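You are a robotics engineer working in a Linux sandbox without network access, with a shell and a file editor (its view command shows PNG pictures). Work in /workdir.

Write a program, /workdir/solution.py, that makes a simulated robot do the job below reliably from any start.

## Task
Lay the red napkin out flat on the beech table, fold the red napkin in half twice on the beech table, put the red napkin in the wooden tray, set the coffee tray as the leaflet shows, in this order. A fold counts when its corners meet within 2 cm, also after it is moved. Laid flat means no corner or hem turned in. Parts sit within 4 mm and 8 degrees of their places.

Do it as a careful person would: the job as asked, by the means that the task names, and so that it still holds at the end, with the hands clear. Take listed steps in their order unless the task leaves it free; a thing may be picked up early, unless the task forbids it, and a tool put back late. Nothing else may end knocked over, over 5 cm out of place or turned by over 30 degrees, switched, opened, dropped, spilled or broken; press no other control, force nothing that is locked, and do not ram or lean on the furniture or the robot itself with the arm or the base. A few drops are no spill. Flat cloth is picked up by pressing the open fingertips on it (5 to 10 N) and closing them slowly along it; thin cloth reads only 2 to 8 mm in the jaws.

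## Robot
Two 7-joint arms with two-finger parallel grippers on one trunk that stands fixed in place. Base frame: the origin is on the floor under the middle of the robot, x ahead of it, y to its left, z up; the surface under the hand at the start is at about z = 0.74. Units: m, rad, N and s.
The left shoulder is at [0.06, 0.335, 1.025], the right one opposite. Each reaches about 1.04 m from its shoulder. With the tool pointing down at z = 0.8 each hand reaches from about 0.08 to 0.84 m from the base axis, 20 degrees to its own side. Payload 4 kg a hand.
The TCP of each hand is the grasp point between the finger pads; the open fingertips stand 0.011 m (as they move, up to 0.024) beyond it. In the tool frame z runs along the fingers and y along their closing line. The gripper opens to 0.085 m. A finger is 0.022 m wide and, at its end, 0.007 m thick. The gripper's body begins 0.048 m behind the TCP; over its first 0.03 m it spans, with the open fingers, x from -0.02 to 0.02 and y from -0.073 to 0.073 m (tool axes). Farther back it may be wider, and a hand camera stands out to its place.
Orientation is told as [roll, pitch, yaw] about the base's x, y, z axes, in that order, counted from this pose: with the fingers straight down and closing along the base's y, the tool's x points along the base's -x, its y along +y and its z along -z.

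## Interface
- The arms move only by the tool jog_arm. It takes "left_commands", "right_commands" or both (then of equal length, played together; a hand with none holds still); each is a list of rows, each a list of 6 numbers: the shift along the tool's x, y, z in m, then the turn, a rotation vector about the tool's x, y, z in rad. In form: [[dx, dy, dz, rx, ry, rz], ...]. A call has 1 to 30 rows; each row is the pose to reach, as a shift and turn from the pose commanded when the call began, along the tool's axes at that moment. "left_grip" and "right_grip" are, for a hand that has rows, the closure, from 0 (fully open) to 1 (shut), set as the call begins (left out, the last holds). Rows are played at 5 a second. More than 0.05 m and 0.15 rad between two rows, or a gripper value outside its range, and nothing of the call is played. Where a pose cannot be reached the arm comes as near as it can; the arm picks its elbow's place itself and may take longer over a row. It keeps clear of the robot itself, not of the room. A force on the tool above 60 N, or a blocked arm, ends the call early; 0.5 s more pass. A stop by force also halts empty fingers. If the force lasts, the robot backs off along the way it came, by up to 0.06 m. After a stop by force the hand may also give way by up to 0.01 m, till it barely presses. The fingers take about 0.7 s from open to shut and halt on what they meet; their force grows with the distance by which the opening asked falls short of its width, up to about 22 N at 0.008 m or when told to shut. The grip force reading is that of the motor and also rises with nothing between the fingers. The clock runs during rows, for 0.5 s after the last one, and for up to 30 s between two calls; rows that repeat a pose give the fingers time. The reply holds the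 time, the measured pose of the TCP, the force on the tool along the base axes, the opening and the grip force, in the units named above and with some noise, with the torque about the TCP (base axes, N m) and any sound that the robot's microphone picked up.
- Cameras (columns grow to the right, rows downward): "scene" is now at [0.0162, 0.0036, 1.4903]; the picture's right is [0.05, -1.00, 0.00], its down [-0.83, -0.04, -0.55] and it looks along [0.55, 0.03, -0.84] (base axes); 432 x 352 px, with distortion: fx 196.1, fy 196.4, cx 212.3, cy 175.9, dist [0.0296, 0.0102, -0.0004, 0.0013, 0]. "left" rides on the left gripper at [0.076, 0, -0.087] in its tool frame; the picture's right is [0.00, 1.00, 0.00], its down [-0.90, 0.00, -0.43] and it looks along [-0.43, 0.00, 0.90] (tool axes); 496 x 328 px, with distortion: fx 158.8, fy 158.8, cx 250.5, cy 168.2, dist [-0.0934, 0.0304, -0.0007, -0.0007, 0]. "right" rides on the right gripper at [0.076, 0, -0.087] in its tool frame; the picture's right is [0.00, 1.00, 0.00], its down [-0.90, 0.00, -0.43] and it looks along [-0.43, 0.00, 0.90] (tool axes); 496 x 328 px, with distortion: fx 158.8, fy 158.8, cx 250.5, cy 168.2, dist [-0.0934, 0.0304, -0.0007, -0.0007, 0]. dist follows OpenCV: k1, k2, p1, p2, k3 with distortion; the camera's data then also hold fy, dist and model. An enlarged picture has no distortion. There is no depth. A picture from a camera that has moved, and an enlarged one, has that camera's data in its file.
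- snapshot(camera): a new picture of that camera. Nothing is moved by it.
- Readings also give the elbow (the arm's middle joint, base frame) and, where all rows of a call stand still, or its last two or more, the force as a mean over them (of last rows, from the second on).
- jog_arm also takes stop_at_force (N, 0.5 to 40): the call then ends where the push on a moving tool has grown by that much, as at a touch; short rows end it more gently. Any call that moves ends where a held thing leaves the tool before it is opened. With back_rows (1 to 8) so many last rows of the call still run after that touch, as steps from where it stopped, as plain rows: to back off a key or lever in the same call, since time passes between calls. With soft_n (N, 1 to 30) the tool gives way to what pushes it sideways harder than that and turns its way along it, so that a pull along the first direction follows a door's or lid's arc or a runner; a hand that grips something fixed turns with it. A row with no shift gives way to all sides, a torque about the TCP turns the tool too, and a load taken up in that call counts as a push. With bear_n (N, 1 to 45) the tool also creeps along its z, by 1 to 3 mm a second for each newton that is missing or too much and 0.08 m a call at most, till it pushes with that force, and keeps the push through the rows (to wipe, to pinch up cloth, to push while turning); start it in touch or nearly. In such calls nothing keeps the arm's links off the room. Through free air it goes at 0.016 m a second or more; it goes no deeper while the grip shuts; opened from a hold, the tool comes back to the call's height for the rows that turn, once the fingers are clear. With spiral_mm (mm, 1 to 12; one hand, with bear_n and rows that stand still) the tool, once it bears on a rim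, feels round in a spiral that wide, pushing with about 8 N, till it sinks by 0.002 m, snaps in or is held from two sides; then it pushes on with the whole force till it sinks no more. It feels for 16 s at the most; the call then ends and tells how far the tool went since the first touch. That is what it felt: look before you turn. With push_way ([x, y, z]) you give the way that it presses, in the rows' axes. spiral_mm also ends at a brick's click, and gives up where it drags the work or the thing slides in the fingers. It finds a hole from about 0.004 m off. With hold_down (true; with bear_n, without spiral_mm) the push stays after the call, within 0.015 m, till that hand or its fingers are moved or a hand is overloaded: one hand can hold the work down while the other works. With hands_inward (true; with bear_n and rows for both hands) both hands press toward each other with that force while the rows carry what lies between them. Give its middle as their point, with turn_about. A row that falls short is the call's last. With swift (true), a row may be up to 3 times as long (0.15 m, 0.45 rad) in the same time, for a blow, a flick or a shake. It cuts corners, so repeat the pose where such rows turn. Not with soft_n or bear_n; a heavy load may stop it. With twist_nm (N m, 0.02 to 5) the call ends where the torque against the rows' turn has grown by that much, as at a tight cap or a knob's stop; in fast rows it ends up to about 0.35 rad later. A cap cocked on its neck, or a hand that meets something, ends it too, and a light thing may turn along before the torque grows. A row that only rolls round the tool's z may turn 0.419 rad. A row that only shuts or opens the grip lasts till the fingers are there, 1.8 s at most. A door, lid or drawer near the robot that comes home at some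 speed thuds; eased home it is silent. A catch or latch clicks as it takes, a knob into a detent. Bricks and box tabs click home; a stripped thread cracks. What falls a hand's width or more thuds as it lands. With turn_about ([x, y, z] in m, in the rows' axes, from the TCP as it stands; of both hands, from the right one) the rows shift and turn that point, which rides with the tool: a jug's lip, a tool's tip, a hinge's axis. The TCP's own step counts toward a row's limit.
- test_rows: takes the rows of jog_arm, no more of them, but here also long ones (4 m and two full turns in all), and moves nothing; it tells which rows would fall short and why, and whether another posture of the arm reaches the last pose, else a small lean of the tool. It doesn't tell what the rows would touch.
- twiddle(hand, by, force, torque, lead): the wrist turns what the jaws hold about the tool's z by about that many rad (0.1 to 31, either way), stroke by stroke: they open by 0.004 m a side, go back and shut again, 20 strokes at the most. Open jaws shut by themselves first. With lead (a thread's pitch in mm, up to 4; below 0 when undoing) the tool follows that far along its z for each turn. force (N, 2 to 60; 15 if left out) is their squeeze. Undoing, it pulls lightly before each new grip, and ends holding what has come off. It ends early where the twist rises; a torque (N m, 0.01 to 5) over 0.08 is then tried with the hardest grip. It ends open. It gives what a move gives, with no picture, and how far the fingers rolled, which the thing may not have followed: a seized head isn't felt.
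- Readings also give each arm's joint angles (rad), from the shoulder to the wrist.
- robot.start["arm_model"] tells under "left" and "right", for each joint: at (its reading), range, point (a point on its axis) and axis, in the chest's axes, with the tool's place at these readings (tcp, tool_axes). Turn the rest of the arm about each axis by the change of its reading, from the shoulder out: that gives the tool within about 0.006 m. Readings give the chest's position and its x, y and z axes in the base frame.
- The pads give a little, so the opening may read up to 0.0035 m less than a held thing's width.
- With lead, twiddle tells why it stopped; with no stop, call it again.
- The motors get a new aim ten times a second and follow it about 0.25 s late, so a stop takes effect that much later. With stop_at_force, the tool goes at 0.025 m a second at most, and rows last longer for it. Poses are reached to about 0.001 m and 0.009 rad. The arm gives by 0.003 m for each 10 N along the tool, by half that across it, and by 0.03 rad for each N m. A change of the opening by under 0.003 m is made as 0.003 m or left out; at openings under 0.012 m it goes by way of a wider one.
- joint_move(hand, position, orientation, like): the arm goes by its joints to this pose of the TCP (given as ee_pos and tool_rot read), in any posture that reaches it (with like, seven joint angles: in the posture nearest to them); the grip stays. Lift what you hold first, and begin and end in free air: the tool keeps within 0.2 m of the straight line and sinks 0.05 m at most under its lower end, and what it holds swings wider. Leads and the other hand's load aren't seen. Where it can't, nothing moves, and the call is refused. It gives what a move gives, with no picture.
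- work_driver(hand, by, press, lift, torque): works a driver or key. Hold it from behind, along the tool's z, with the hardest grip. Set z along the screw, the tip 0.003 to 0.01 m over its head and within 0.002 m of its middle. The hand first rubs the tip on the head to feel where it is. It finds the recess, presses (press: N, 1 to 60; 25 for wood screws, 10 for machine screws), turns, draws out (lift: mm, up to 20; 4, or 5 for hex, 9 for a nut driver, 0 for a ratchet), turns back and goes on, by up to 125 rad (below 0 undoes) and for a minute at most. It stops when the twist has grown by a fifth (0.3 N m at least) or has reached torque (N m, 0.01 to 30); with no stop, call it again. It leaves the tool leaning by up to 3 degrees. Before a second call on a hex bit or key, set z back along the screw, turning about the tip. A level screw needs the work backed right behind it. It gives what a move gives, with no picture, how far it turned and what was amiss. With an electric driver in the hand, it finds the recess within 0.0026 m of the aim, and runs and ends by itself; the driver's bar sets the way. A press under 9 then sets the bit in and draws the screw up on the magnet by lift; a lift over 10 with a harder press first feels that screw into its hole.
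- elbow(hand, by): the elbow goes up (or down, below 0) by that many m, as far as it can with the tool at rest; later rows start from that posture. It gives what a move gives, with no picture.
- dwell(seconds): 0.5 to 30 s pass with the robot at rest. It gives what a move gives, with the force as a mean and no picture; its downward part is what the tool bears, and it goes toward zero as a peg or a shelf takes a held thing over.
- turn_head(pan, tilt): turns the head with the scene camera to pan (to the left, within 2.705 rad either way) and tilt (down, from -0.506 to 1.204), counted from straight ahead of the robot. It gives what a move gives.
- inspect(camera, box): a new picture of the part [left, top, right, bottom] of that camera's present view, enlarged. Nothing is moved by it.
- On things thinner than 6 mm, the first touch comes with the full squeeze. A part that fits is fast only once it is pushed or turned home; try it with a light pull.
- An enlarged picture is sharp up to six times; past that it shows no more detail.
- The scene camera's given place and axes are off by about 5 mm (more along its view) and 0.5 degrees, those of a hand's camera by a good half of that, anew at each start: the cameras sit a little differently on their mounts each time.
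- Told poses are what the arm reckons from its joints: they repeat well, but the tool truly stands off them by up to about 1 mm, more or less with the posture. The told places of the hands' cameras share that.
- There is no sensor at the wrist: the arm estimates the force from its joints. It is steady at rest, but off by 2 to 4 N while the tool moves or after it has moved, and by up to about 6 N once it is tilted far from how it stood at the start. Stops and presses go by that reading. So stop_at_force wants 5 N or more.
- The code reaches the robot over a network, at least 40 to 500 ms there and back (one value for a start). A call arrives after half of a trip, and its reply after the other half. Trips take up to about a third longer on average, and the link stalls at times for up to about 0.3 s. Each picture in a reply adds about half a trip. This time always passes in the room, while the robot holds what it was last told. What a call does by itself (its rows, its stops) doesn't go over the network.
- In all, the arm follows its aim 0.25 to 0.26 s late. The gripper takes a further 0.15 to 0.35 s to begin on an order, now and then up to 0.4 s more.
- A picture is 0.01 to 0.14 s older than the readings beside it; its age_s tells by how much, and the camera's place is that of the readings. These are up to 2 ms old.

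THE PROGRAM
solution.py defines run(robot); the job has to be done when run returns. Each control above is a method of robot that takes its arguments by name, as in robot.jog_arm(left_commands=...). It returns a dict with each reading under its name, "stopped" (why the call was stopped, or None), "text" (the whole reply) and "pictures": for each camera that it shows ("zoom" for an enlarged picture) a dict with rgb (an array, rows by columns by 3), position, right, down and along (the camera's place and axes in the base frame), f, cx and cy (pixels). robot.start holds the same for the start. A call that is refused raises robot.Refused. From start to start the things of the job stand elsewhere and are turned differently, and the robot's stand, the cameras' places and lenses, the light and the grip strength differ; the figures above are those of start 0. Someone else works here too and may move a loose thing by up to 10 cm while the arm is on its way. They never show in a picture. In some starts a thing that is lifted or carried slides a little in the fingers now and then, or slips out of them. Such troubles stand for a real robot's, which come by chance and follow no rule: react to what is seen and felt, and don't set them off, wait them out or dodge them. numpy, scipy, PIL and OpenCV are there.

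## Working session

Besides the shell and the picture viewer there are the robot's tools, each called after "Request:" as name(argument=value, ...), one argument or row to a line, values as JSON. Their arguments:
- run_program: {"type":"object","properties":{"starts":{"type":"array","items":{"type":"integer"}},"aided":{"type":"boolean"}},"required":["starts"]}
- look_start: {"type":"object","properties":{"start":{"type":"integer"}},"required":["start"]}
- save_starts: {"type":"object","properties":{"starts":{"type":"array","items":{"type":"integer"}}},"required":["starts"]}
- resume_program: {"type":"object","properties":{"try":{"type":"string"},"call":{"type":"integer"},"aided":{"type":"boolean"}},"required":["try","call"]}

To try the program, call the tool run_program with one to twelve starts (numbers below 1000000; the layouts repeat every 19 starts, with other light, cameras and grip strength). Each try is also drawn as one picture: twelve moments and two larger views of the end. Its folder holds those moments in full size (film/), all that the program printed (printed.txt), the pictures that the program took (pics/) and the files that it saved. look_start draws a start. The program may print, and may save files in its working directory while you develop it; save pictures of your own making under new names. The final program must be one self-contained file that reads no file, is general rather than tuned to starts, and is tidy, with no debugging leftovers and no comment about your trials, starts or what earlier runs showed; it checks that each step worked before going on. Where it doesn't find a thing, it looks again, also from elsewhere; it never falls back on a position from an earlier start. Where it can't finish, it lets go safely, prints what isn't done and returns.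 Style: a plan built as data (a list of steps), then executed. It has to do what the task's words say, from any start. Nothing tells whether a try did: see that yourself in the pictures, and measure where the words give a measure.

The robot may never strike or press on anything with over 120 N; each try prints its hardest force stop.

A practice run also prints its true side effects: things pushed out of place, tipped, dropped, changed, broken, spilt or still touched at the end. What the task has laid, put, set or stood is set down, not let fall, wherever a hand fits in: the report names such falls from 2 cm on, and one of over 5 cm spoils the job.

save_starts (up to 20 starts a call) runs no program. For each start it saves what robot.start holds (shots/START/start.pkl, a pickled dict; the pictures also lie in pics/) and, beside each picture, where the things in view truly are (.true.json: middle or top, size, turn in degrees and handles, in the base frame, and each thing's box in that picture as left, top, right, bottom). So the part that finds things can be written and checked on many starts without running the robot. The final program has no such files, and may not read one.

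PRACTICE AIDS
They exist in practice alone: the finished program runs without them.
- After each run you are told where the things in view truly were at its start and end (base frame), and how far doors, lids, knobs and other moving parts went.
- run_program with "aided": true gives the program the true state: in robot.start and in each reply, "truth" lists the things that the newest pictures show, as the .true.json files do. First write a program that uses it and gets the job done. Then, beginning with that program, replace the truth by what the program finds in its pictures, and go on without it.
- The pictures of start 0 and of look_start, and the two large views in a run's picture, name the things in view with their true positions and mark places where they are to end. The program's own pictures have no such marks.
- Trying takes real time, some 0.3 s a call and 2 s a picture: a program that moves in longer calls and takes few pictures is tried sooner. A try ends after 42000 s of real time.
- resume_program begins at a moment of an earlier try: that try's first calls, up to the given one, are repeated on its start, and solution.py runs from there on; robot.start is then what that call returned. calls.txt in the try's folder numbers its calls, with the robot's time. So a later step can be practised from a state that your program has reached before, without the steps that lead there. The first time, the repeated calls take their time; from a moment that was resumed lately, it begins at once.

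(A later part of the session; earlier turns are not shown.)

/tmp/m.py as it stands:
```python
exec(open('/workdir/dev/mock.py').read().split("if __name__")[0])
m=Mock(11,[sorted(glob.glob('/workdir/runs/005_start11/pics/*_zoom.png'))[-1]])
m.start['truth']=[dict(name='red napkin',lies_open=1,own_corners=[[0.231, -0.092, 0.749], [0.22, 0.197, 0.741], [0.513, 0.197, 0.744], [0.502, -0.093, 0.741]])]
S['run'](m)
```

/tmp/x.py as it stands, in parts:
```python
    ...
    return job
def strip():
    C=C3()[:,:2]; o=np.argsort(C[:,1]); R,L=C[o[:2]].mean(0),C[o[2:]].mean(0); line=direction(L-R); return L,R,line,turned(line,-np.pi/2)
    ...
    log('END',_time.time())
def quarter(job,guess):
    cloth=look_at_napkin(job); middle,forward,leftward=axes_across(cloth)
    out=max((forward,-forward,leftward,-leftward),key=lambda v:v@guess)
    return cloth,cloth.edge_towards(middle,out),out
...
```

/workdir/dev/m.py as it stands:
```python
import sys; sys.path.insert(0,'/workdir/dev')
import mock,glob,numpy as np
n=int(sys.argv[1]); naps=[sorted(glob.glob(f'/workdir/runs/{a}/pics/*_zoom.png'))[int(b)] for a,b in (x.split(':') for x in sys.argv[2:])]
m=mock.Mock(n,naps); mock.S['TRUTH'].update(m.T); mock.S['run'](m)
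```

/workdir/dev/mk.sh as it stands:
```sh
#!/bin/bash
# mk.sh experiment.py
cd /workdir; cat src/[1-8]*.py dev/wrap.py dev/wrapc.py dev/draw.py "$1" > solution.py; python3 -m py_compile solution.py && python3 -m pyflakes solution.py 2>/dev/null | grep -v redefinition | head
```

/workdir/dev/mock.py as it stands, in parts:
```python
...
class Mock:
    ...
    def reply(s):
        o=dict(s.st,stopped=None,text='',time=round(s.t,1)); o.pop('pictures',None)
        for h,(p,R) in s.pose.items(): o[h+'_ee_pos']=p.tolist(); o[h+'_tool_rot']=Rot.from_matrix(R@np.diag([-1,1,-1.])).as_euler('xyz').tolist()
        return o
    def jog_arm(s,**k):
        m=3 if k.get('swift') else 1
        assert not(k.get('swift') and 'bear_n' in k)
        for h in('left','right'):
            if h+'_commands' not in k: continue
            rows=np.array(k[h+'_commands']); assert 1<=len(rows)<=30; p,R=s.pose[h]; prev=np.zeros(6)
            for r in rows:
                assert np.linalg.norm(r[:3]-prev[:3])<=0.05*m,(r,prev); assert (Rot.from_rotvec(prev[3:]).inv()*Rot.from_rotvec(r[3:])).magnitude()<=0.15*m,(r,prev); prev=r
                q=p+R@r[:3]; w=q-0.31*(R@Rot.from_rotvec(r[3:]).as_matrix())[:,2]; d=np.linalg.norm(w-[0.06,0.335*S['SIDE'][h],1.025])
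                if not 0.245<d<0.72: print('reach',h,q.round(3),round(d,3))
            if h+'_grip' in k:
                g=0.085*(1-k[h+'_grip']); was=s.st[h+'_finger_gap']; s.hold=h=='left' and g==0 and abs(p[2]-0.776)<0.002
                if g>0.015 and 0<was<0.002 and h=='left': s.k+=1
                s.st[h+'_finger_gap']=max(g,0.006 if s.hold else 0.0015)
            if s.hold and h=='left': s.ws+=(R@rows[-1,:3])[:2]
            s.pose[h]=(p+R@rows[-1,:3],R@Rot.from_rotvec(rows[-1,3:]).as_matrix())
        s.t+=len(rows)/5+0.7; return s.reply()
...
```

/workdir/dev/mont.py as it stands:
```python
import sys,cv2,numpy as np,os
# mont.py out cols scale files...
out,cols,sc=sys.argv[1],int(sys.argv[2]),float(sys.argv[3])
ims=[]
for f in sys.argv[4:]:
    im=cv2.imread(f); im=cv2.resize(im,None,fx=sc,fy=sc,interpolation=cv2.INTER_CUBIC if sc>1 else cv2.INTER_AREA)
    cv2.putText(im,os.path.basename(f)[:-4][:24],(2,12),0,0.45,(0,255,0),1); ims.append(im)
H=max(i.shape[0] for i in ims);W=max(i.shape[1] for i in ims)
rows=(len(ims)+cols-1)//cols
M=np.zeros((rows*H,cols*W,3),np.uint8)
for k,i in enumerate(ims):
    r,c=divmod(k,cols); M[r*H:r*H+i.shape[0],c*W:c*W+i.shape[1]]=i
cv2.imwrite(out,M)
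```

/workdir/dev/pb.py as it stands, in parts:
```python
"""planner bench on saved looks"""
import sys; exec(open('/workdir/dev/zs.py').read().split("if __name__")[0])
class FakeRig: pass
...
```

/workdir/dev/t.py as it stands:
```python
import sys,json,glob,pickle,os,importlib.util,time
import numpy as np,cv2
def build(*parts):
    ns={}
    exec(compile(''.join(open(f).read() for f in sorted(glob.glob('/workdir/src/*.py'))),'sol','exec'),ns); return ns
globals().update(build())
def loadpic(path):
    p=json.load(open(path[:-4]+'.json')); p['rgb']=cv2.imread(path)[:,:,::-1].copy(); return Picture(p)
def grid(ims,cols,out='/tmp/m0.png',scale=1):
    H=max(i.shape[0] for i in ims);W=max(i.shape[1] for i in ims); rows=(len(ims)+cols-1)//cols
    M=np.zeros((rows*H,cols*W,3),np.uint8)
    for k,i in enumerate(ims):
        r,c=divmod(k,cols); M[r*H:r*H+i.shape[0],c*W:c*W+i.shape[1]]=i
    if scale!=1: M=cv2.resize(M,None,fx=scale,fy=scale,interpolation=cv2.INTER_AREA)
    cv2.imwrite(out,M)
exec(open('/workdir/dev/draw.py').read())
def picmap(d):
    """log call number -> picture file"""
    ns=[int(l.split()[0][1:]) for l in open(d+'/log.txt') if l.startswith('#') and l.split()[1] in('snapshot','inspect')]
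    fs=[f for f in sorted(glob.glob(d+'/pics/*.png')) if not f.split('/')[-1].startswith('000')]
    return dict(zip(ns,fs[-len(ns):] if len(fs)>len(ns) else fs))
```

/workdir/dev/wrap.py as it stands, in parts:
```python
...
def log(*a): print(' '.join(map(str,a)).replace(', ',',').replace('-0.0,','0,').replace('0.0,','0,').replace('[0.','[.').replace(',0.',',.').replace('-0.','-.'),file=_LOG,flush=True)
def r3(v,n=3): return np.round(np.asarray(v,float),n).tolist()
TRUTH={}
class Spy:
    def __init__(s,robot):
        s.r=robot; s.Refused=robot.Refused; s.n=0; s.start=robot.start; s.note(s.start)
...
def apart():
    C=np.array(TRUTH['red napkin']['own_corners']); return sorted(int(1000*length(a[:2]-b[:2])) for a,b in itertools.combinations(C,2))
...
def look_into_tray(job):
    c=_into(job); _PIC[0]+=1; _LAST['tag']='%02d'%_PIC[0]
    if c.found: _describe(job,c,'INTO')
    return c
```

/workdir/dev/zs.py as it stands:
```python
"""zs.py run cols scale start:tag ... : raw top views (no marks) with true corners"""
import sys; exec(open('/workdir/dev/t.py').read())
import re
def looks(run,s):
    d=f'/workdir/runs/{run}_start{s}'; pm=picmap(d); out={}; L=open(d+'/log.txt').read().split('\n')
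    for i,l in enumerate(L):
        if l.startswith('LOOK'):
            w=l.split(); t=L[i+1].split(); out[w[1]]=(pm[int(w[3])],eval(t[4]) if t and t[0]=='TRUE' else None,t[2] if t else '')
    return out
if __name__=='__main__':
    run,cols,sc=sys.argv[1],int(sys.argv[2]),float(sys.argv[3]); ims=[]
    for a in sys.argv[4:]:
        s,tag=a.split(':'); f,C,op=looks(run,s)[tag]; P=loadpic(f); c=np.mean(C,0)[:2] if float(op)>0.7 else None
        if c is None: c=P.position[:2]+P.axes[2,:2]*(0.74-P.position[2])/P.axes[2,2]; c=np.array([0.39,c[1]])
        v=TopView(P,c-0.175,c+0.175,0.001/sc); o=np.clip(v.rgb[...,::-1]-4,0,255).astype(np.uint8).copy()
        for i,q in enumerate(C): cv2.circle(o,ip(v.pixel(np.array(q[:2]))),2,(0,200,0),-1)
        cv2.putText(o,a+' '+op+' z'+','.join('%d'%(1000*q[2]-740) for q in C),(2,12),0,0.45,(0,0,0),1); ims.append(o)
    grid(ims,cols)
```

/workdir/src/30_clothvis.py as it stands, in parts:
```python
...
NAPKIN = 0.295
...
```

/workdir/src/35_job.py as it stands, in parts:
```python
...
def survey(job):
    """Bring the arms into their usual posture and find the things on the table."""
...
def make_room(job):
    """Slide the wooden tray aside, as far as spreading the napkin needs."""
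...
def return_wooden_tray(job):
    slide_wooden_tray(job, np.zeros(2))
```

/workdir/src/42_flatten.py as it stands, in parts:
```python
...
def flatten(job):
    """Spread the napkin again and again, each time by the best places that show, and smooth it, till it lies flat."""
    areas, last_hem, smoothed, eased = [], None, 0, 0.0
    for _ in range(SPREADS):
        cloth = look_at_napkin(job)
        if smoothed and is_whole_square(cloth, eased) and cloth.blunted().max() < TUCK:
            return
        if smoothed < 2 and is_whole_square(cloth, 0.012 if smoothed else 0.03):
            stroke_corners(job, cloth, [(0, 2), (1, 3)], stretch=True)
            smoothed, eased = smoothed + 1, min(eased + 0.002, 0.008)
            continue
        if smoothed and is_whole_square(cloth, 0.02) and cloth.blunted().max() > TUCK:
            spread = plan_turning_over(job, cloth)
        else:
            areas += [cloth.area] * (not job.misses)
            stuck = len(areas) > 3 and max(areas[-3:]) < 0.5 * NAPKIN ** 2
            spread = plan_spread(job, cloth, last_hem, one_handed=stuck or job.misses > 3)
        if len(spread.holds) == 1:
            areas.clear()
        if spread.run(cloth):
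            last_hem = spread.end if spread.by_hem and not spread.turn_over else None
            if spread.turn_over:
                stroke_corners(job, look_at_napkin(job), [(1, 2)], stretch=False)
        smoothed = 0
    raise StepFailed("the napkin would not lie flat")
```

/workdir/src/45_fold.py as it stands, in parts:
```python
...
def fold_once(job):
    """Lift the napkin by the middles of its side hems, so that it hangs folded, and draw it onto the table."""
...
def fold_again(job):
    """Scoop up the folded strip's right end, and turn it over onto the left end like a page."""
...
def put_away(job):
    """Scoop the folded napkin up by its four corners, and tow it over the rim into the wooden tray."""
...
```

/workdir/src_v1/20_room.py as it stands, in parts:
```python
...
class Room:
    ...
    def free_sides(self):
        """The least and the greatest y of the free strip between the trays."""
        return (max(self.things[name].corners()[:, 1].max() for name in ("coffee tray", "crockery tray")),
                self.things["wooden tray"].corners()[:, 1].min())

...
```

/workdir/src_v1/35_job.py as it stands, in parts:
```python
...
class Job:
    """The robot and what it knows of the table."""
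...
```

View /tmp/m0.png

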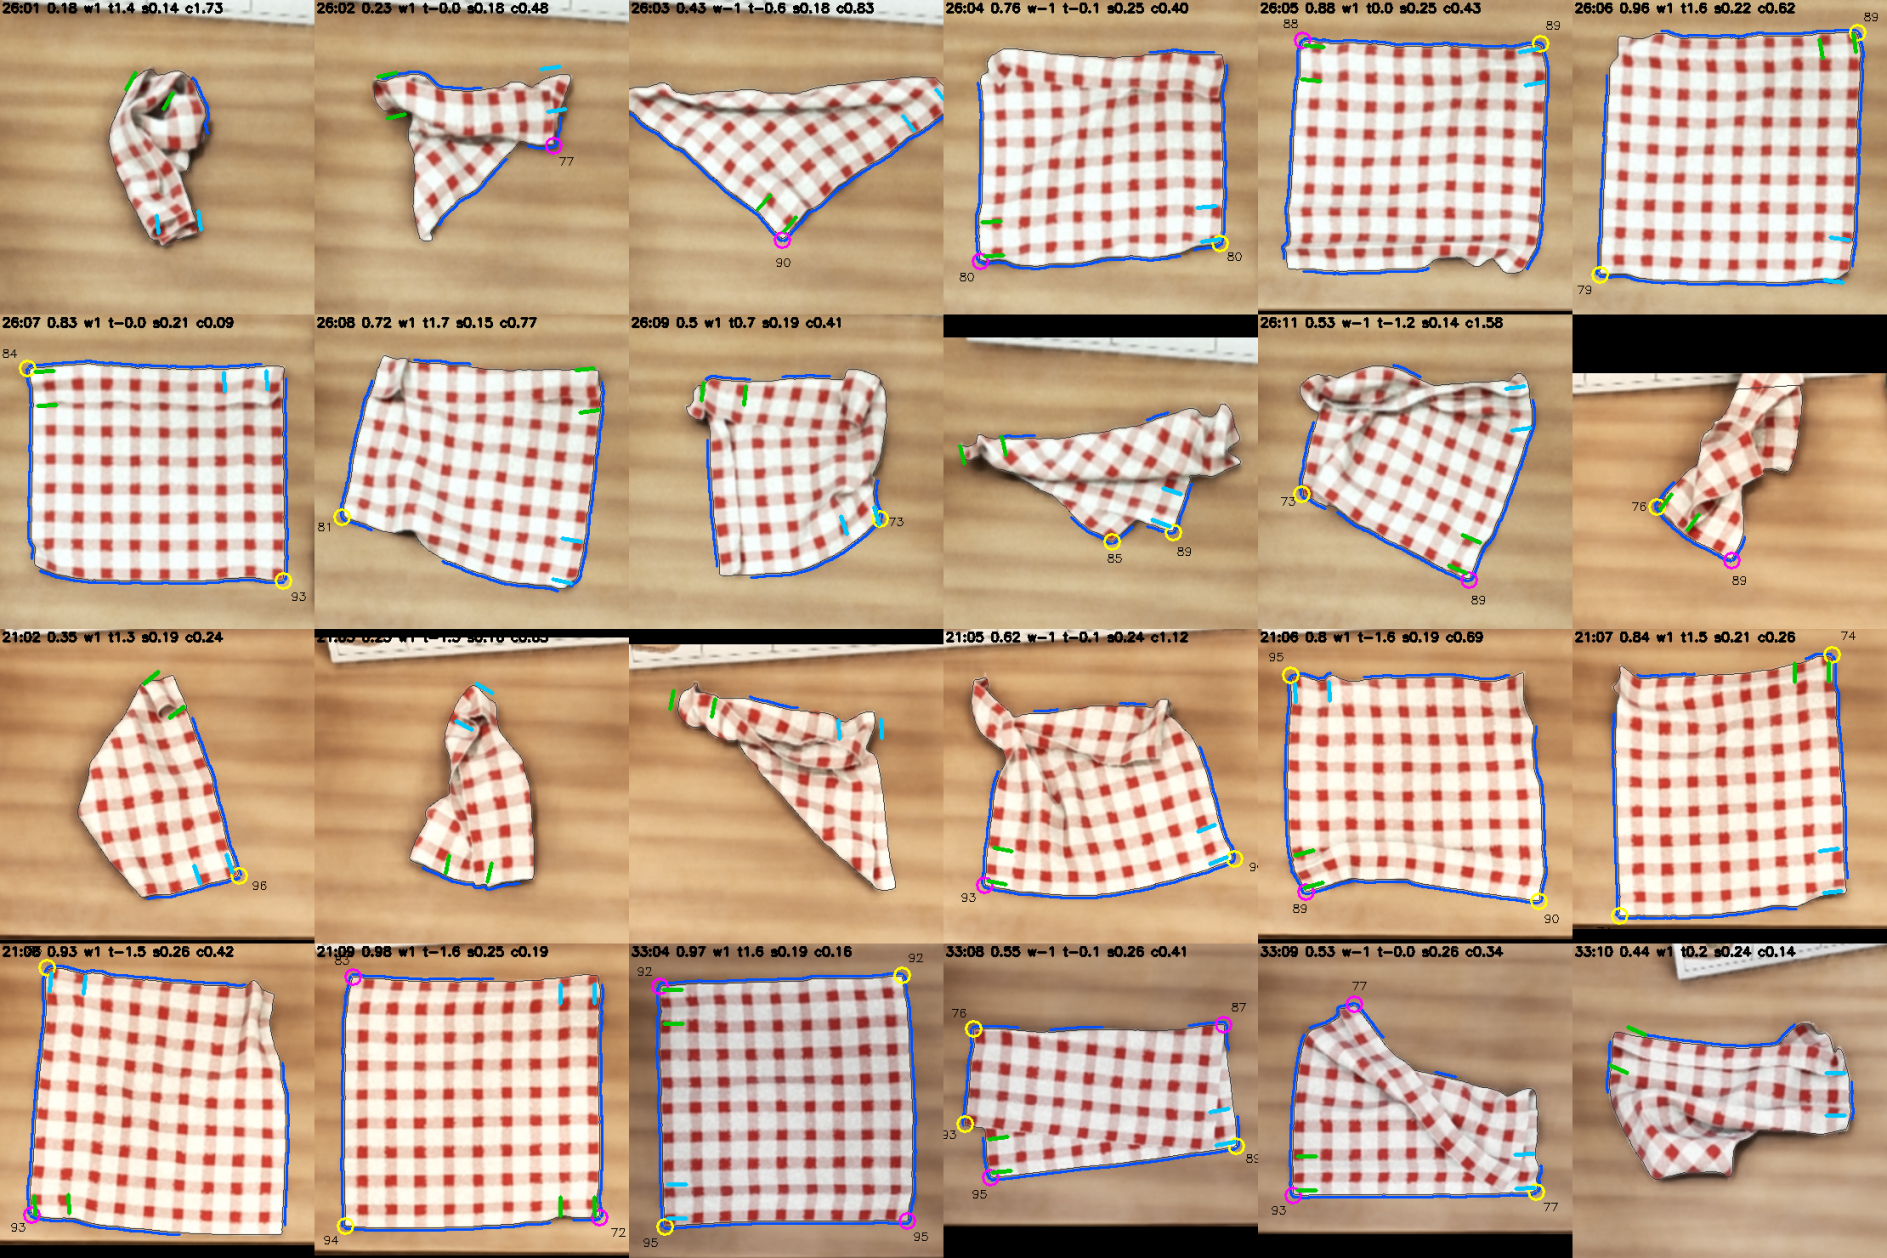

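```bash
cd /workdir && python3 - <<'E'
def sub(path,old,new,count=1):
    s=open(path).read(); assert s.count(old)>=1,(path,old); open(path,'w').write(s.replace(old,new,count))
sub('src/42_flatten.py',"spread.end if spread.by_hem and not spread.turn_over else None","spread.end if spread.by_hem else None")
sub('src/42_flatten.py',"max(areas[-3:]) < 0.5 * NAPKIN ** 2","max(areas[-3:]) < 0.58 * NAPKIN ** 2")
E
cat > dev/n1.py <<'E'
def run(robot):
    job=Job(Spy(robot)); log('START',_time.time()); LIMIT[0]=420
    try:
        survey(job); log('ROOM',job.room.front,job.room.left,{n:(r3(b.centre),round(np.degrees(b.yaw))) for n,b in job.room.things.items()},{c:r3(1000*e,1) for c,e in job.rig.camera_error.items()})
        make_room(job); log('SIDES',job.room.free_sides())
        for rnd in range(5):
            try:
                flatten(job); log('STEP flat'); print('flat',int(job.rig.reply['time']),TRUTH.get('red napkin',{}).get('lies_open'),end='; ')
                LIMIT[0]=max(LIMIT[0],job.rig.reply['time']+130)
                fold_once(job); log('STEP fold1'); print('fold1',apart()[:2],end='; ')
                fold_again(job); log('STEP fold2'); print('fold2',apart()[-1],end='; ')
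                put_away(job); log('STEP tray'); print('tray',apart()[-1],end='; ')
                return_wooden_tray(job); look_into_tray(job); print('end',apart()[-1],int(job.rig.reply['time'])); break
            except StepFailed as e:
                log('FAILED',e); print(e,apart(),end='; '); LIMIT[0]=420
    except TimeUp: print('time up')
    except StepFailed as e: print(e)
    except Exception: log(_tb.format_exc()); print(_tb.format_exc()[-300:])
    log('END',_time.time())
E
dev/mk.sh dev/n1.py; python3 - <<'E'
import sys; sys.argv=['x']; exec(open('/workdir/dev/zs.py').read().split("if __name__")[0])
import glob
for s,tags in(('26',['02','04']),('33',['04','05']),('21',['10','12','15'])):
    L=looks('016',s); Z=sorted(glob.glob(f'/workdir/runs/016_start{s}/pics/*_zoom.png'))
    print([(s,t,Z.index(L[t][0])) for t in tags])
E
```

```text
[('26', '02', 1), ('26', '04', 3)]
[('33', '04', 3), ('33', '05', 4)]
[('21', '10', 9), ('21', '12', 11), ('21', '15', 14)]
```

```bash
cd /workdir && time python3 dev/m.py 2 016_start21:4 016_start21:9 016_start21:11 016_start21:14 016_start21:14 016_start21:14 2>&1 | tail -20; grep -v -E "^#|^TRUE" /tmp/mock/log.txt | cut -c1-220 | head -60
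```

```text
the wooden tray would not slide
START 1798686023.080864
ROOM 0.20950000000000002 0.5505 {'crockery tray': ([.52,-.386],-78),'wooden tray': ([.383,.302],-88),'leaflet': ([.657,-.007],-86),'coffee tray': ([.304,-.426],-88)} {'left': [0,0,0,0,0,.0],'right': [0,0,0,0,0,.0],'scene
END 1798686028.7387152
real	0m6.761s
user	0m6.683s
sys	0m0.305s
```

```bash
cd /workdir && sed -i 's/abs(p\[2\]-0.776)/abs(p[2]-0.780)/' dev/mock.py && time python3 dev/m.py 2 016_start21:4 016_start21:9 016_start21:11 016_start21:14 016_start21:14 016_start21:14 2>&1 | tail -20; grep -v -E "^#|^TRUE" /tmp/mock/log.txt | cut -c1-200 | head -60
```

```text
flat 55 0.21; the first fold is not true [40, 91, 94, 118, 127, 212]; flat 235 0.21; the first fold is not true [40, 91, 94, 118, 127, 212]; flat 355 0.21; the first fold is not true [40, 91, 94, 118, 127, 212]; time up
START 1798686035.147018
ROOM 0.20950000000000002 0.5505 {'crockery tray': ([.52,-.386],-78),'wooden tray': ([.383,.302],-88),'leaflet': ([.657,-.007],-86),'coffee tray': ([.304,-.426],-88)} {'left': [0,0,0,0,0,.0],'right': [
SIDES (np.float64(-.2336984632732492),np.float64(0.2613015367267508))
LOOK 01 call 19 t 15.9 area 0.634 hem 0.59 sides [.224,.297,.21,.218] bulge 0.047 blunt [-45,15,13,8] corners [([.287,.164],.92,1),([.318,-.131],.92,0)]
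PLAN n 2 by_hem True way -1 turn -.10 span 0.240 widest 0.263 cost 1.13 cpu 0.1 
TAKE {'left': ('corner',[.309,.145],79,.04),'right': ('corner',[.335,-.104],-70,.04)}
  like 1.00
  like 1.00
NEAR True {'left': [-8.0,-2.0],'right': [-8.0,-3.0]}
LOOK 02 call 33 t 36.8 area 1.020 hem 0.94 sides [.293,.292,.301,.304] bulge 0.004 blunt [4,2,3,2] corners [([.534,.182],.9,0),([.245,.181],.95,1),([.239,-.116],.97,0),([.537,-.114],.94,1)]
TAKE {'left': ('fold',[.524,.178],90,.0),'right': ('fold',[.246,-.105],-90,.0)}
  like 1.00
  like 1.00
NEAR True {'left': [-9.0,-2.0],'right': [-8.0,-3.0]}
TAKE {'left': ('fold',[.251,.167],90,.0),'right': ('fold',[.527,-.106],-90,.0)}
  like 1.00
  like 1.00
NEAR True {'left': [-8.0,-2.0],'right': [-9.0,-3.0]}
LOOK 03 call 49 t 55.9 area 1.020 hem 0.94 sides [.293,.292,.301,.304] bulge 0.004 blunt [4,2,3,2] corners [([.534,.182],.9,0),([.245,.181],.95,1),([.239,-.116],.97,0),([.537,-.114],.94,1)]
STEP flat
LOOK 04 call 50 t 55.9 area 1.020 hem 0.94 sides [.293,.292,.301,.304] bulge 0.004 blunt [4,2,3,2] corners [([.534,.182],.9,0),([.245,.181],.95,1),([.239,-.116],.97,0),([.537,-.114],.94,1)]
TAKE {'left': ('fold',[.387,.168],90,.042),'right': ('fold',[.387,-.1],-90,.042)}
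  like 0.97
  like 1.00
NEAR True {'left': [3.0,-3.0],'right': [-2.0,-6.0]}
LOOK 05 call 61 t 74.1 area 0.260 hem 0.89 sides [.141,.161,.153,.146] bulge 0.009 blunt [0,6,11,-1] corners [([.463,.107],.77,0),([.318,.109],.75,0),([.465,-.041],.91,0)]
FAILED the first fold is not true
LOOK 06 call 62 t 74.1 area 0.260 hem 0.89 sides [.141,.161,.153,.146] bulge 0.009 blunt [0,6,11,-1] corners [([.463,.107],.77,0),([.318,.109],.75,0),([.465,-.041],.91,0)]
PLAN n 1 by_hem False way 1 turn 0.00 span 0.000 widest 0.000 cost 0.03 cpu 0.1 
TAKE {'right': ('corner',[.449,-.015],-180,.04)}
  like 1.00
NEAR True {'right': [-9.0,-3.0]}
LOOK 07 call 74 t 94.3 area 0.260 hem 0.89 sides [.141,.161,.153,.146] bulge 0.009 blunt [0,6,11,-1] corners [([.463,.107],.77,0),([.318,.109],.75,0),([.465,-.041],.91,0)]
PLAN n 1 by_hem False way 1 turn 0.00 span 0.000 widest 0.000 cost 0.00 cpu 0.1 
TAKE {'left': ('corner',[.44,-.025],91,.04)}
  like 1.00
NEAR True {'left': [-9.0,-2.0]}
LOOK 08 call 86 t 114.7 area 0.260 hem 0.89 sides [.141,.161,.153,.146] bulge 0.009 blunt [0,6,11,-1] corners [([.463,.107],.77,0),([.318,.109],.75,0),([.465,-.041],.91,0)]
PLAN n 1 by_hem False way 1 turn 0.00 span 0.000 widest 0.000 cost 0.03 cpu 0.1 
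TAKE {'right': ('corner',[.449,-.015],-180,.04)}
  like 1.00
NEAR True {'right': [-9.0,-3.0]}
LOOK 09 call 98 t 134.9 area 0.260 hem 0.89 sides [.141,.161,.153,.146] bulge 0.009 blunt [0,6,11,-1] corners [([.463,.107],.77,0),([.318,.109],.75,0),([.465,-.041],.91,0)]
PLAN n 1 by_hem False way 1 turn 0.00 span 0.000 widest 0.000 cost 0.00 cpu 0.1 
TAKE {'left': ('corner',[.44,-.025],91,.04)}
  like 1.00
NEAR True {'left': [-9.0,-2.0]}
LOOK 10 call 110 t 155.3 area 0.260 hem 0.89 sides [.141,.161,.153,.146] bulge 0.009 blunt [0,6,11,-1] corners [([.463,.107],.77,0),([.318,.109],.75,0),([.465,-.041],.91,0)]
PLAN n 1 by_hem False way 1 turn 0.00 span 0.000 widest 0.000 cost 0.03 cpu 0.1 
TAKE {'right': ('corner',[.449,-.015],-180,.04)}
  like 1.00
NEAR True {'right': [-9.0,-3.0]}
LOOK 11 call 122 t 175.5 area 0.260 hem 0.89 sides [.141,.161,.153,.146] bulge 0.009 blunt [0,6,11,-1] corners [([.463,.107],.77,0),([.318,.109],.75,0),([.465,-.041],.91,0)]
PLAN n 1 by_hem False way 1 turn 0.00 span 0.000 widest 0.000 cost 0.00 cpu 0.1 
TAKE {'left': ('corner',[.44,-.025],91,.04)}
  like 1.00
NEAR True {'left': [-9.0,-2.0]}
LOOK 12 call 134 t 195.9 area 0.634 hem 0.59 sides [.224,.297,.21,.218] bulge 0.047 blunt [-45,15,13,8] corners [([.287,.164],.92,1),([.318,-.131],.92,0)]
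PLAN n 2 by_hem True way -1 turn -.10 span 0.240 widest 0.263 cost 1.13 cpu 0.1 
TAKE {'left': ('corner',[.309,.145],79,.04),'right': ('corner',[.335,-.104],-70,.04)}
real	0m13.886s
user	0m13.995s
sys	0m0.377s
```

```bash
cd /workdir && python3 dev/m.py 2 016_start21:9 016_start21:11 016_start21:11 016_start21:14 016_start21:14 016_start21:14 016_start21:14 2>&1 | tail -8 | cut -c1-300
cat > dev/x1.py <<'E'
def body(job):
    job.tray_shift=np.array([0,0.10])
    fold_again(job); print('fold2',apart())
    try: put_away(job)
    except StepFailed as e: print(e)
    print('tray',apart())
    return_wooden_tray(job); look_into_tray(job); print('end',apart())
E
python3 - <<'E'
s=open('/workdir/dev/x0.py').read()
a=s.index('def strip()'); b=s.index('def run(robot)')
open('/workdir/dev/x0.py','w').write(s[:a]+s[b:])
E
cat dev/x0.py dev/x1.py > /tmp/x.py; dev/mk.sh /tmp/x.py
```

```text
time up
```

Request:
resume_program(
  try="017_start33",
  call=85,
  aided=true,
)

```text
start 33: the program ran to its end; ended at 172 s after 18 calls; force stops 0; side effects: guest basket was pushed out of place; guest napkin is still touched; picture: runs/022_start33/film.png
truly, at the start (base frame, m): red napkin middle [0.363, -0.114, 0.758], its own corners [[0.373, -0.104, 0.741], [0.487, -0.116, 0.742], [0.338, -0.164, 0.773], [0.219, -0.091, 0.741]], 27% lying open; beech table top [0.6, -0.07, 0.74], turned -90.0 degrees; wooden tray inside top [0.376, 0.291, 0.745], turned -103.0 degrees; copper coffee tray middle [0.303, -0.367, 0.745], turned -84.0 degrees; coffee saucer middle [0.543, -0.323, 0.754], turned -75.0 degrees; small water tumbler middle [0.443, -0.32, 0.78], turned -75.0 degrees; brass sweet dish middle [0.468, -0.398, 0.757], turned -75.0 degrees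; lemon cologne bottle middle [0.502, -0.451, 0.784], turned -75.0 degrees; guest cup middle [0.618, -0.442, 0.772], turned -17.0 degrees; domed dish lid middle [0.498, -0.513, 0.767], turned -75.0 degrees; crockery tray middle [0.526, -0.402, 0.744], turned -75.0 degrees; coffee tray leaflet middle [0.737, -0.135, 0.873], turned -81.0 degrees; wooden tray middle [0.376, 0.291, 0.754], turned -103.0 degrees
truly, at the end (base frame, m): red napkin middle [0.35, 0.077, 0.743], its own corners [[0.282, 0.135, 0.749], [0.281, 0.139, 0.743], [0.282, 0.156, 0.742], [0.282, 0.154, 0.741]], 27% lying open; beech table top [0.6, -0.07, 0.74], turned -90.0 degrees; wooden tray inside top [0.375, 0.388, 0.745], turned -103.0 degrees; copper coffee tray middle [0.303, -0.367, 0.745], turned -84.0 degrees; coffee saucer middle [0.543, -0.323, 0.754], turned -75.0 degrees; small water tumbler middle [0.443, -0.32, 0.78], turned -75.0 degrees; brass sweet dish middle [0.468, -0.398, 0.757], turned -75.0 degrees; lemon cologne bottle middle [0.502, -0.451, 0.784], turned -75.0 degrees; guest cup middle [0.618, -0.442, 0.772], turned -17.0 degrees; domed dish lid middle [0.498, -0.513, 0.767], turned -75.0 degrees; wooden tray middle [0.375, 0.388, 0.754], turned -103.0 degrees; crockery tray middle [0.526, -0.402, 0.744], turned -75.0 degrees
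^^^^^^^^^^^^^^^^^^^^^^^^^^^^
  File "solution.py", line 2091, in iron
    rig.move({h:[fingertips_at(edge-0.062*line,z,yaw),fingertips_at(edge-0.014*line,z,yaw)]},speed=0.08,rest=1); peek(job,tag+'1',(h,))
                                                                                                                          ~~~^~~~
TypeError: unsupported operand type(s) for +: 'float' and 'str'
```

```bash
cd /workdir && python3 - <<'E'
s=open('/workdir/dev/x0.py').read()
open('/workdir/dev/x0.py','w').write(s[:s.index('def quarter')])
E
cat dev/x0.py dev/x1.py > /tmp/x.py; dev/mk.sh /tmp/x.py; cut -c1-220 runs/022_start33/log.txt | head -40
```

```text
START 1798686184.5755684
#1 snapshot scene
#2 jog_ 4 {'swift': True} t 143.3  L [.42,.4,1.03] [0,0,1.57] F[-2.0,2.0,1.0] gap 0.0201 q[.2,.2,.5,1.7,-.1,1.3,1.9] R [.421,-.42,1.031] [-.01,0,-1.57] F[0,2.0,1.0] gap 0.0201 q[-1.2,.5,-1.4,1.7,.5,1.4,1.3]
#3 join 0 {'hand': 'left','position': [.42,.4,1.05],'orientation': [0,0,1.5707963267948966]} t 146.6  L [.42,.4,1.05] [0,0,1.57] F[-1.0,-1.0,1.0] gap 0.0201 q[-.6,.2,-.4,1.7,.1,1.3,1.7]
#4 inspect scene
LOOK 01 call 4 t 146.6 area 0.503 hem 0.96 sides [.149,.294,.147,.293] bulge 0.003 blunt [1,3,3,-1] corners [([.428,.148],.93,0),([.281,.148],.92,0),([.285,-.146],.88,1),([.431,-.146],.92,1)]
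TRUE 01 0.52 0.751 [[.286,-.15,.741],[.286,-.15,.743],[.283,.146,.742],[.283,.145,.741]] [0,1,295,295,296,296]
TAKE {'left': ('fold',[.356,-.127],181,.054)}
#5 jog_ 10 {'swift': True,'left_grip': 0.36} t 150.9  L [.358,-.13,.866] [-.06,0,-3.12] F[-2.0,-1.0,1.0] gap 0.0541 q[1.2,.8,.3,1.3,-.2,1.1,-.9]
#6 snapshot left
  like 0.99
NEAR True {'left': [-2.0,-3.0]}
#7 jog_ 5 {} t 152.7  L [.356,-.133,.768] [-.06,0,-3.12] F[-1.0,0,3.0] gap 0.0541 q[1.2,.9,.3,1.4,-.2,.9,-.9]
#8 jog_ 4 {'bear_n': 7} t 154.0  L [.356,-.132,.763] [-.06,0,-3.12] F[-1.0,-1.0,2.0] gap 0.0541 q[1.2,.9,.3,1.4,-.2,.9,-.9]
#9 jog_ 3 {'bear_n': 7,'left_grip': 0.58} t 155.2  L [.356,-.125,.764] [-.05,0,-3.12] F[-1.0,-2.0,5.0] gap 0.0363 q[1.2,.9,.3,1.4,-.2,.9,-.9]
#10 jog_ 3 {'bear_n': 7,'left_grip': 0.79} t 156.8  L [.356,-.117,.765] [-.05,0,-3.12] F[1.0,-3.0,8.0] gap 0.0185 q[1.2,.9,.3,1.5,-.2,.9,-.8]
#11 jog_ 3 {'bear_n': 7,'left_grip': 1.0} t 158.0  L [.356,-.107,.765] [-.06,0,-3.12] F[-1.0,-4.0,6.0] gap 0.0056 q[1.1,.9,.3,1.5,-.2,.8,-.8]
#12 jog_ 16 {} t 161.9  L [.352,.114,.772] [.8,0,-3.14] F[-1.0,4.0,3.0] gap 0.0036 q[-.7,1.2,-.9,2.3,-.6,0,.7]
#13 jog_ 3 {'left_grip': 0.71} t 163.1  L [.352,.106,.78] [.8,0,-3.14] F[-1.0,2.0,2.0] gap 0.0257 q[-.6,1.1,-.9,2.4,-.6,0,.7]
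#14 jog_ 3 {'left_grip': 0.41} t 164.2  L [.352,.097,.789] [.8,0,-3.14] F[1.0,2.0,1.0] gap 0.0505 q[-.6,1.1,-1.0,2.4,-.6,0,.6]
#15 jog_ 4 {} t 165.6  L [.35,.136,.793] [.8,0,-3.14] F[-2.0,-1.0,.0] gap 0.0505 q[-.7,1.1,-.9,2.4,-.6,.1,.7]
#16 jog_ 3 {} t 166.8  L [.352,.147,.872] [.79,0,-3.13] F[-2.0,2.0,1.0] gap 0.0505 q[-.8,.8,-.9,2.3,-.6,.4,.6]
#17 jog_ 3 {'swift': True,'left_grip': 1.0} t 169.4  L [.352,.084,.832] [0,0,-3.13] F[-1.0,1.0,.0] gap 0.0 q[.7,.5,0,2.0,0,.6,-.7]
#18 jog_ 8 {} t 171.7  L [.351,.132,.771] [0,0,-3.13] F[0,0,1.0] gap 0.0 q[.6,.6,0,2.2,0,.4,-.6]
Traceback (most recent call last):
  File "solution.py",line 2069,in run
    try: body(job)
         ~~~~^^^^^
  File "solution.py",line 2096,in body
    fold_again(job); print('fold2',apart())
    ~~~~~~~~~~^^^^^
  File "solution.py",line 1315,in fold_again
    iron(job,crease + (radius + SCOOP_DEPTH) * line,line,yaw,TABLE_Z)
    ~~~~^^^^^^^^^^^^^^^^^^^^^^^^^^^^^^^^^^^^^^^^^^^^^^^^^^^^^^^^^^^^^^^^^
  File "solution.py",line 2091,in iron
    rig.move({h:[fingertips_at(edge-.062*line,z,yaw),fingertips_at(edge-.014*line,z,yaw)]},speed=0.08,rest=1); peek(job,tag+'1',(h,))
                                                                                                                          ~~~^~~~
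TypeError: unsupported operand type(s) for +: 'float' and 'str'

END 1798686491.3630826
```

Request:
resume_program(
  try="017_start33",
  call=85,
  aided=true,
)

```text
start 33: the program ran to its end; ended at 238 s after 64 calls; force stops 0; side effects: none; picture: runs/023_start33/film.png
truly, at the start (base frame, m): red napkin middle [0.363, -0.114, 0.758], its own corners [[0.373, -0.104, 0.741], [0.487, -0.116, 0.742], [0.338, -0.164, 0.773], [0.219, -0.091, 0.741]], 27% lying open; beech table top [0.6, -0.07, 0.74], turned -90.0 degrees; wooden tray inside top [0.376, 0.291, 0.745], turned -103.0 degrees; copper coffee tray middle [0.303, -0.367, 0.745], turned -84.0 degrees; coffee saucer middle [0.543, -0.323, 0.754], turned -75.0 degrees; small water tumbler middle [0.443, -0.32, 0.78], turned -75.0 degrees; brass sweet dish middle [0.468, -0.398, 0.757], turned -75.0 degrees; lemon cologne bottle middle [0.502, -0.451, 0.784], turned -75.0 degrees; guest cup middle [0.618, -0.442, 0.772], turned -17.0 degrees; domed dish lid middle [0.498, -0.513, 0.767], turned -75.0 degrees; crockery tray middle [0.526, -0.402, 0.744], turned -75.0 degrees; coffee tray leaflet middle [0.737, -0.135, 0.873], turned -81.0 degrees; wooden tray middle [0.376, 0.291, 0.754], turned -103.0 degrees
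truly, at the end (base frame, m): red napkin middle [0.366, 0.277, 0.748], its own corners [[0.404, 0.36, 0.754], [0.407, 0.36, 0.755], [0.418, 0.364, 0.747], [0.418, 0.367, 0.746]], 26% lying open; beech table top [0.6, -0.07, 0.74], turned -90.0 degrees; wooden tray inside top [0.375, 0.287, 0.745], turned -104.0 degrees; copper coffee tray middle [0.303, -0.367, 0.745], turned -84.0 degrees; coffee saucer middle [0.543, -0.323, 0.754], turned -75.0 degrees; small water tumbler middle [0.443, -0.32, 0.78], turned -75.0 degrees; brass sweet dish middle [0.468, -0.398, 0.757], turned -75.0 degrees; lemon cologne bottle middle [0.502, -0.451, 0.784], turned -75.0 degrees; guest cup middle [0.618, -0.442, 0.772], turned -17.0 degrees; domed dish lid middle [0.498, -0.513, 0.767], turned -75.0 degrees; crockery tray middle [0.526, -0.402, 0.744], turned -75.0 degrees; wooden tray middle [0.375, 0.287, 0.754], turned -104.0 degrees
fold2 [1, 10, 15, 16, 24, 25]
tray [2, 3, 12, 13, 15, 15]
end [2, 3, 11, 13, 14, 15]
```

```bash
cd /workdir && cut -c1-200 runs/023_start33/log.txt | sed -n 20,100p; ls runs/023_start33 runs/023_start33/pics | tr '\n' ' '; python3 dev/mont.py /tmp/m0.png 3 1 runs/023_start33/top_0[1-5].png
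```

```text
#14 jog_ 3 {'left_grip': 0.41} t 164.7  L [.352,.096,.79] [.79,0,-3.13] F[-1.0,1.0,1.0] gap 0.0505 q[-.6,1.1,-1.0,2.4,-.6,-.1,.7]
#15 jog_ 4 {} t 166.1  L [.351,.137,.794] [.79,0,-3.13] F[-2.0,0,2.0] gap 0.0505 q[-.7,1.1,-.9,2.4,-.6,.1,.7]
#16 jog_ 3 {} t 167.2  L [.351,.146,.873] [.79,0,-3.13] F[-1.0,0,1.0] gap 0.0505 q[-.8,.7,-.9,2.3,-.6,.4,.6]
#17 jog_ 3 {'swift': True,'left_grip': 1.0} t 169.9  L [.352,.082,.822] [-.01,-.01,-3.13] F[-1.0,0,1.0] gap 0.0 q[.8,.5,.1,2.0,-.1,.6,-.7]
#18 jog_ 8 {} t 172.1  L [.35,.132,.772] [-.01,-.01,-3.13] F[0,-2.0,1.0] gap 0.0 q[.6,.6,0,2.2,-.1,.4,-.6]
#19 jog_ 3 {} t 173.5  L [.351,.132,.852] [0,0,-3.13] F[-2.0,1.0,.0] gap 0.0 q[.6,.4,.1,2.1,0,.7,-.6]
#20 jog_ 8 {'swift': True} t 176.8  L [.421,.4,1.03] [0,0,1.57] F[0,0,1.0] gap 0.0 q[-.8,.2,-.8,1.7,.2,1.3,1.6]
#21 inspect scene
LOOK 02 call 21 t 176.8 area 0.256 hem 0.45 sides [.145,.15,.147,.15] bulge 0.008 blunt [2,0,5,-4] corners [([.426,.154],.75,0),([.282,.156],.84,0)]
TRUE 02 0.27 0.761 [[.283,.128,.748],[.285,.138,.743],[.283,.154,.742],[.283,.153,.741]] [1,10,15,16,24,25]
#22 jog_ 2 {'swift': True} t 178.1  L [.376,.447,1.06] [0,0,1.57] F[0,0,.0] gap 0.0 q[-1.0,.1,-.7,1.7,.1,1.3,1.8]
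#23 snapshot left
#24 jog_ 4 {'swift': True} t 180.8  L [.421,.4,1.03] [0,0,1.57] F[1.0,0,2.0] gap 0.0 q[-.8,.2,-.8,1.7,.2,1.3,1.6]
#25 inspect scene
LOOK 03 call 25 t 180.8 area 0.257 hem 0.45 sides [.145,.15,.147,.15] bulge 0.008 blunt [1,1,5,-4] corners [([.426,.155],.76,0),([.281,.156],.82,0)]
TRUE 03 0.27 0.761 [[.283,.128,.748],[.285,.138,.743],[.283,.154,.742],[.283,.153,.741]] [1,10,15,16,24,25]
TAKE {'left': ('fold',[.3,.137],178,.054)}
#26 jog_ 9 {'swift': True,'left_grip': 0.36} t 185.0  L [.301,.139,.864] [.05,0,3.11] F[0,-1.0,2.0] gap 0.0535 q[.6,.3,0,2.2,-.1,.6,-.5]
#27 snapshot left
  like 0.34
NEAR False {'left': [0,.0]}
#28 jog_ 8 {'swift': True} t 188.4  L [.422,.4,1.03] [0,0,1.57] F[1.0,2.0,2.0] gap 0.0535 q[-.8,.2,-.7,1.7,.2,1.3,1.6]
#29 inspect scene
LOOK 04 call 29 t 188.4 area 0.257 hem 0.45 sides [.145,.15,.148,.15] bulge 0.007 blunt [1,0,5,-3] corners [([.426,.155],.75,0),([.281,.156],.82,0)]
TRUE 04 0.27 0.761 [[.283,.128,.748],[.285,.138,.743],[.283,.154,.742],[.283,.153,.741]] [1,10,15,16,24,25]
TAKE {'left': ('fold',[.301,.137],178,.054)}
#30 jog_ 9 {'swift': True,'left_grip': 0.36} t 191.8  L [.301,.139,.864] [.05,0,3.11] F[0,0,1.0] gap 0.0535 q[.6,.3,0,2.2,-.1,.6,-.5]
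#31 snapshot left
  like 0.46
NEAR False {'left': [0,.0]}
#32 jog_ 8 {'swift': True} t 195.3  L [.421,.4,1.03] [0,0,1.57] F[1.0,1.0,.0] gap 0.0535 q[-.7,.2,-.6,1.7,.1,1.3,1.6]
#33 inspect scene
LOOK 05 call 33 t 195.3 area 0.257 hem 0.45 sides [.145,.15,.148,.15] bulge 0.007 blunt [2,1,5,-3] corners [([.426,.155],.75,0),([.282,.156],.83,0)]
TRUE 05 0.27 0.761 [[.283,.128,.748],[.285,.138,.743],[.283,.154,.742],[.283,.153,.741]] [1,10,15,16,24,25]
TAKE {'left': ('fold',[.301,.137],178,.054)}
#34 jog_ 9 {'swift': True,'left_grip': 0.36} t 198.7  L [.302,.14,.864] [.05,-.01,3.11] F[0,0,2.0] gap 0.0535 q[.7,.3,.1,2.2,-.1,.6,-.5]
#35 snapshot left
  like 0.33
NEAR True {'left': [0,.0]}
#36 jog_ 5 {} t 200.4  L [.302,.14,.766] [.05,-.01,3.11] F[-1.0,0,1.0] gap 0.0535 q[.6,.6,0,2.3,-.2,.2,-.4]
#37 jog_ 4 {'bear_n': 7} t 201.8  L [.301,.14,.762] [.06,-.01,3.11] F[0,0,3.0] gap 0.0535 q[.6,.6,0,2.3,-.2,.2,-.4]
#38 jog_ 3 {'bear_n': 7,'left_grip': 0.58} t 202.9  L [.301,.132,.764] [.05,0,3.11] F[0,2.0,10.0] gap 0.037 q[.6,.6,0,2.3,-.2,.2,-.4]
#39 jog_ 3 {'bear_n': 7,'left_grip': 0.79} t 204.1  L [.301,.121,.766] [.06,0,3.11] F[1.0,2.0,10.0] gap 0.0175 q[.7,.6,0,2.3,-.2,.2,-.4]
#40 jog_ 3 {'bear_n': 7,'left_grip': 1.0} t 205.8  L [.3,.113,.766] [.06,0,3.11] F[0,2.0,6.0] gap 0.0063 q[.7,.6,0,2.3,-.2,.2,-.4]
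#41 jog_ 28 {} t 211.9  L [.393,.44,.78] [0,0,1.85] F[-1.0,0,1.0] gap 0.005 q[-.5,.6,-.3,2.2,.4,.4,1.3]
#42 jog_ 2 {'left_grip': 0.81} t 213.4  L [.401,.442,.78] [0,0,1.85] F[-2.0,-1.0,1.0] gap 0.0155 q[-.5,.6,-.3,2.1,.4,.5,1.3]
#43 jog_ 2 {'left_grip': 0.62} t 214.8  L [.409,.444,.78] [0,0,1.85] F[-2.0,-1.0,.0] gap 0.0317 q[-.5,.6,-.3,2.1,.4,.5,1.3]
#44 jog_ 2 {'left_grip': 0.44} t 215.8  L [.416,.446,.78] [0,0,1.85] F[-1.0,-1.0,1.0] gap 0.0475 q[-.5,.6,-.3,2.1,.4,.5,1.3]
#45 jog_ 3 {} t 216.9  L [.416,.446,.84] [0,0,1.85] F[-1.0,0,1.0] gap 0.0475 q[-.6,.5,-.4,2.0,.3,.7,1.3]
#46 jog_ 2 {'swift': True,'left_grip': 1.0} t 218.4  L [.378,.435,.828] [0,0,1.85] F[-2.0,1.0,.0] gap 0.0 q[-.6,.5,-.3,2.2,.3,.6,1.3]
#47 jog_ 8 {} t 220.5  L [.423,.448,.778] [0,0,1.85] F[-1.0,1.0,1.0] gap 0.0 q[-.5,.6,-.3,2.1,.4,.5,1.3]
#48 jog_ 3 {} t 221.8  L [.424,.448,.858] [0,0,1.85] F[-1.0,2.0,1.0] gap 0.0 q[-.6,.5,-.4,2.0,.3,.7,1.3]
#49 jog_ 4 {'swift': True} t 223.2  L [.373,.447,1.06] [0,0,1.58] F[-1.0,-2.0,-.0] gap 0.0 q[-.8,.1,-.5,1.7,0,1.3,1.9]
#50 snapshot left
#51 inspect left
INTO 06 call 51 t 223.2 area 0.265 hem 0.56 sides [.151,.154,.152,.144] bulge 0.010 blunt [0,2,4,2] corners []
TRUE 06 0.26 0.765 [[.404,.461,.754],[.407,.461,.754],[.419,.465,.746],[.418,.468,.746]] [2,3,12,13,15,15]
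#52 jog_ 5 {'swift': True,'left_grip': 0.47} t 225.6  L [.402,.5,1.029] [0,0,2.9] F[0,0,2.0] gap 0.0452 q[-.1,.2,.4,1.7,-.1,1.3,.8]
#53 snapshot left
#54 jog_ 6 {} t 227.6  L [.401,.501,.81] [0,0,2.91] F[0,0,2.0] gap 0.0452 q[-.2,.5,.3,2.1,-.3,.6,1.0]
#55 jog_ 6 {'stop_at_force': 8} t 229.4  L [.401,.501,.78] [0,0,2.91] F[0,0,3.0] gap 0.0452 q[-.3,.6,.3,2.1,-.3,.5,1.0]
#56 jog_ 1 {'left_grip': 1.0} t 230.9  L [.401,.501,.78] [0,0,2.91] F[0,0,4.0] gap 0.0059 q[-.3,.6,.3,2.1,-.3,.5,1.0]
#57 jog_ 5 {} t 232.5  L [.402,.401,.779] [0,0,2.91] F[0,3.0,1.0] gap 0.0059 q[0,.6,.3,2.2,-.4,.4,.8]
#58 jog_ 1 {'left_grip': 0.53} t 233.8  L [.402,.401,.779] [0,0,2.91] F[0,2.0,.0] gap 0.0399 q[0,.6,.3,2.2,-.4,.4,.8]
#59 jog_ 2 {} t 235.0  L [.402,.401,.86] [0,0,2.91] F[0,2.0,.0] gap 0.0399 q[.1,.4,.4,2.1,-.2,.7,.7]
#60 jog_ 5 {'swift': True} t 236.7  L [.374,.347,1.059] [0,-.01,1.57] F[-1.0,-1.0,1.0] gap 0.0399 q[.1,0,.2,1.8,0,1.3,1.6]
#61 snapshot left
#62 jog_ 2 {'swift': True} t 238.0  L [.374,.344,1.059] [0,-.01,1.58] F[-1.0,-1.0,1.0] gap 0.0399 q[.1,0,.2,1.8,0,1.3,1.6]
#63 snapshot left
#64 inspect left
INTO 07 call 64 t 238.0 area 0.265 hem 0.50 sides [.15,.153,.153,.145] bulge 0.009 blunt [0,2,2,3] corners []
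TRUE 07 0.26 0.764 [[.404,.36,.754],[.407,.36,.755],[.418,.364,.747],[.418,.367,.746]] [2,3,11,13,14,15]
END 1798687642.101701
runs/023_start33: calls.txt film film.png log.txt pics printed.txt solution.py top_01.png top_02.png top_03.png top_04.png top_05.png top_06.png top_07.png  runs/023_start33/pics: 109_zoom.json 109_zoom.png 110_scene.json 110_scene.png 113_zoom.json 113_zoom.png 116_left.json 116_left.png 133_zoom.json 133_zoom.png 135_left.json 135_left.png 137_zoom.json 137_zoom.png 140_left.json 140_left.png 142_zoom.json 142_zoom.png 144_left.json 144_left.png 147_zoom.json 147_zoom.png 149_left.json 149_left.png 166_left.json 166_left.png 167_zoom.json 167_zoom.png 169_left.json 169_left.png 178_left.json 178_left.png 180_left.json 180_left.png 181_zoom.json 181_zoom.png 
```

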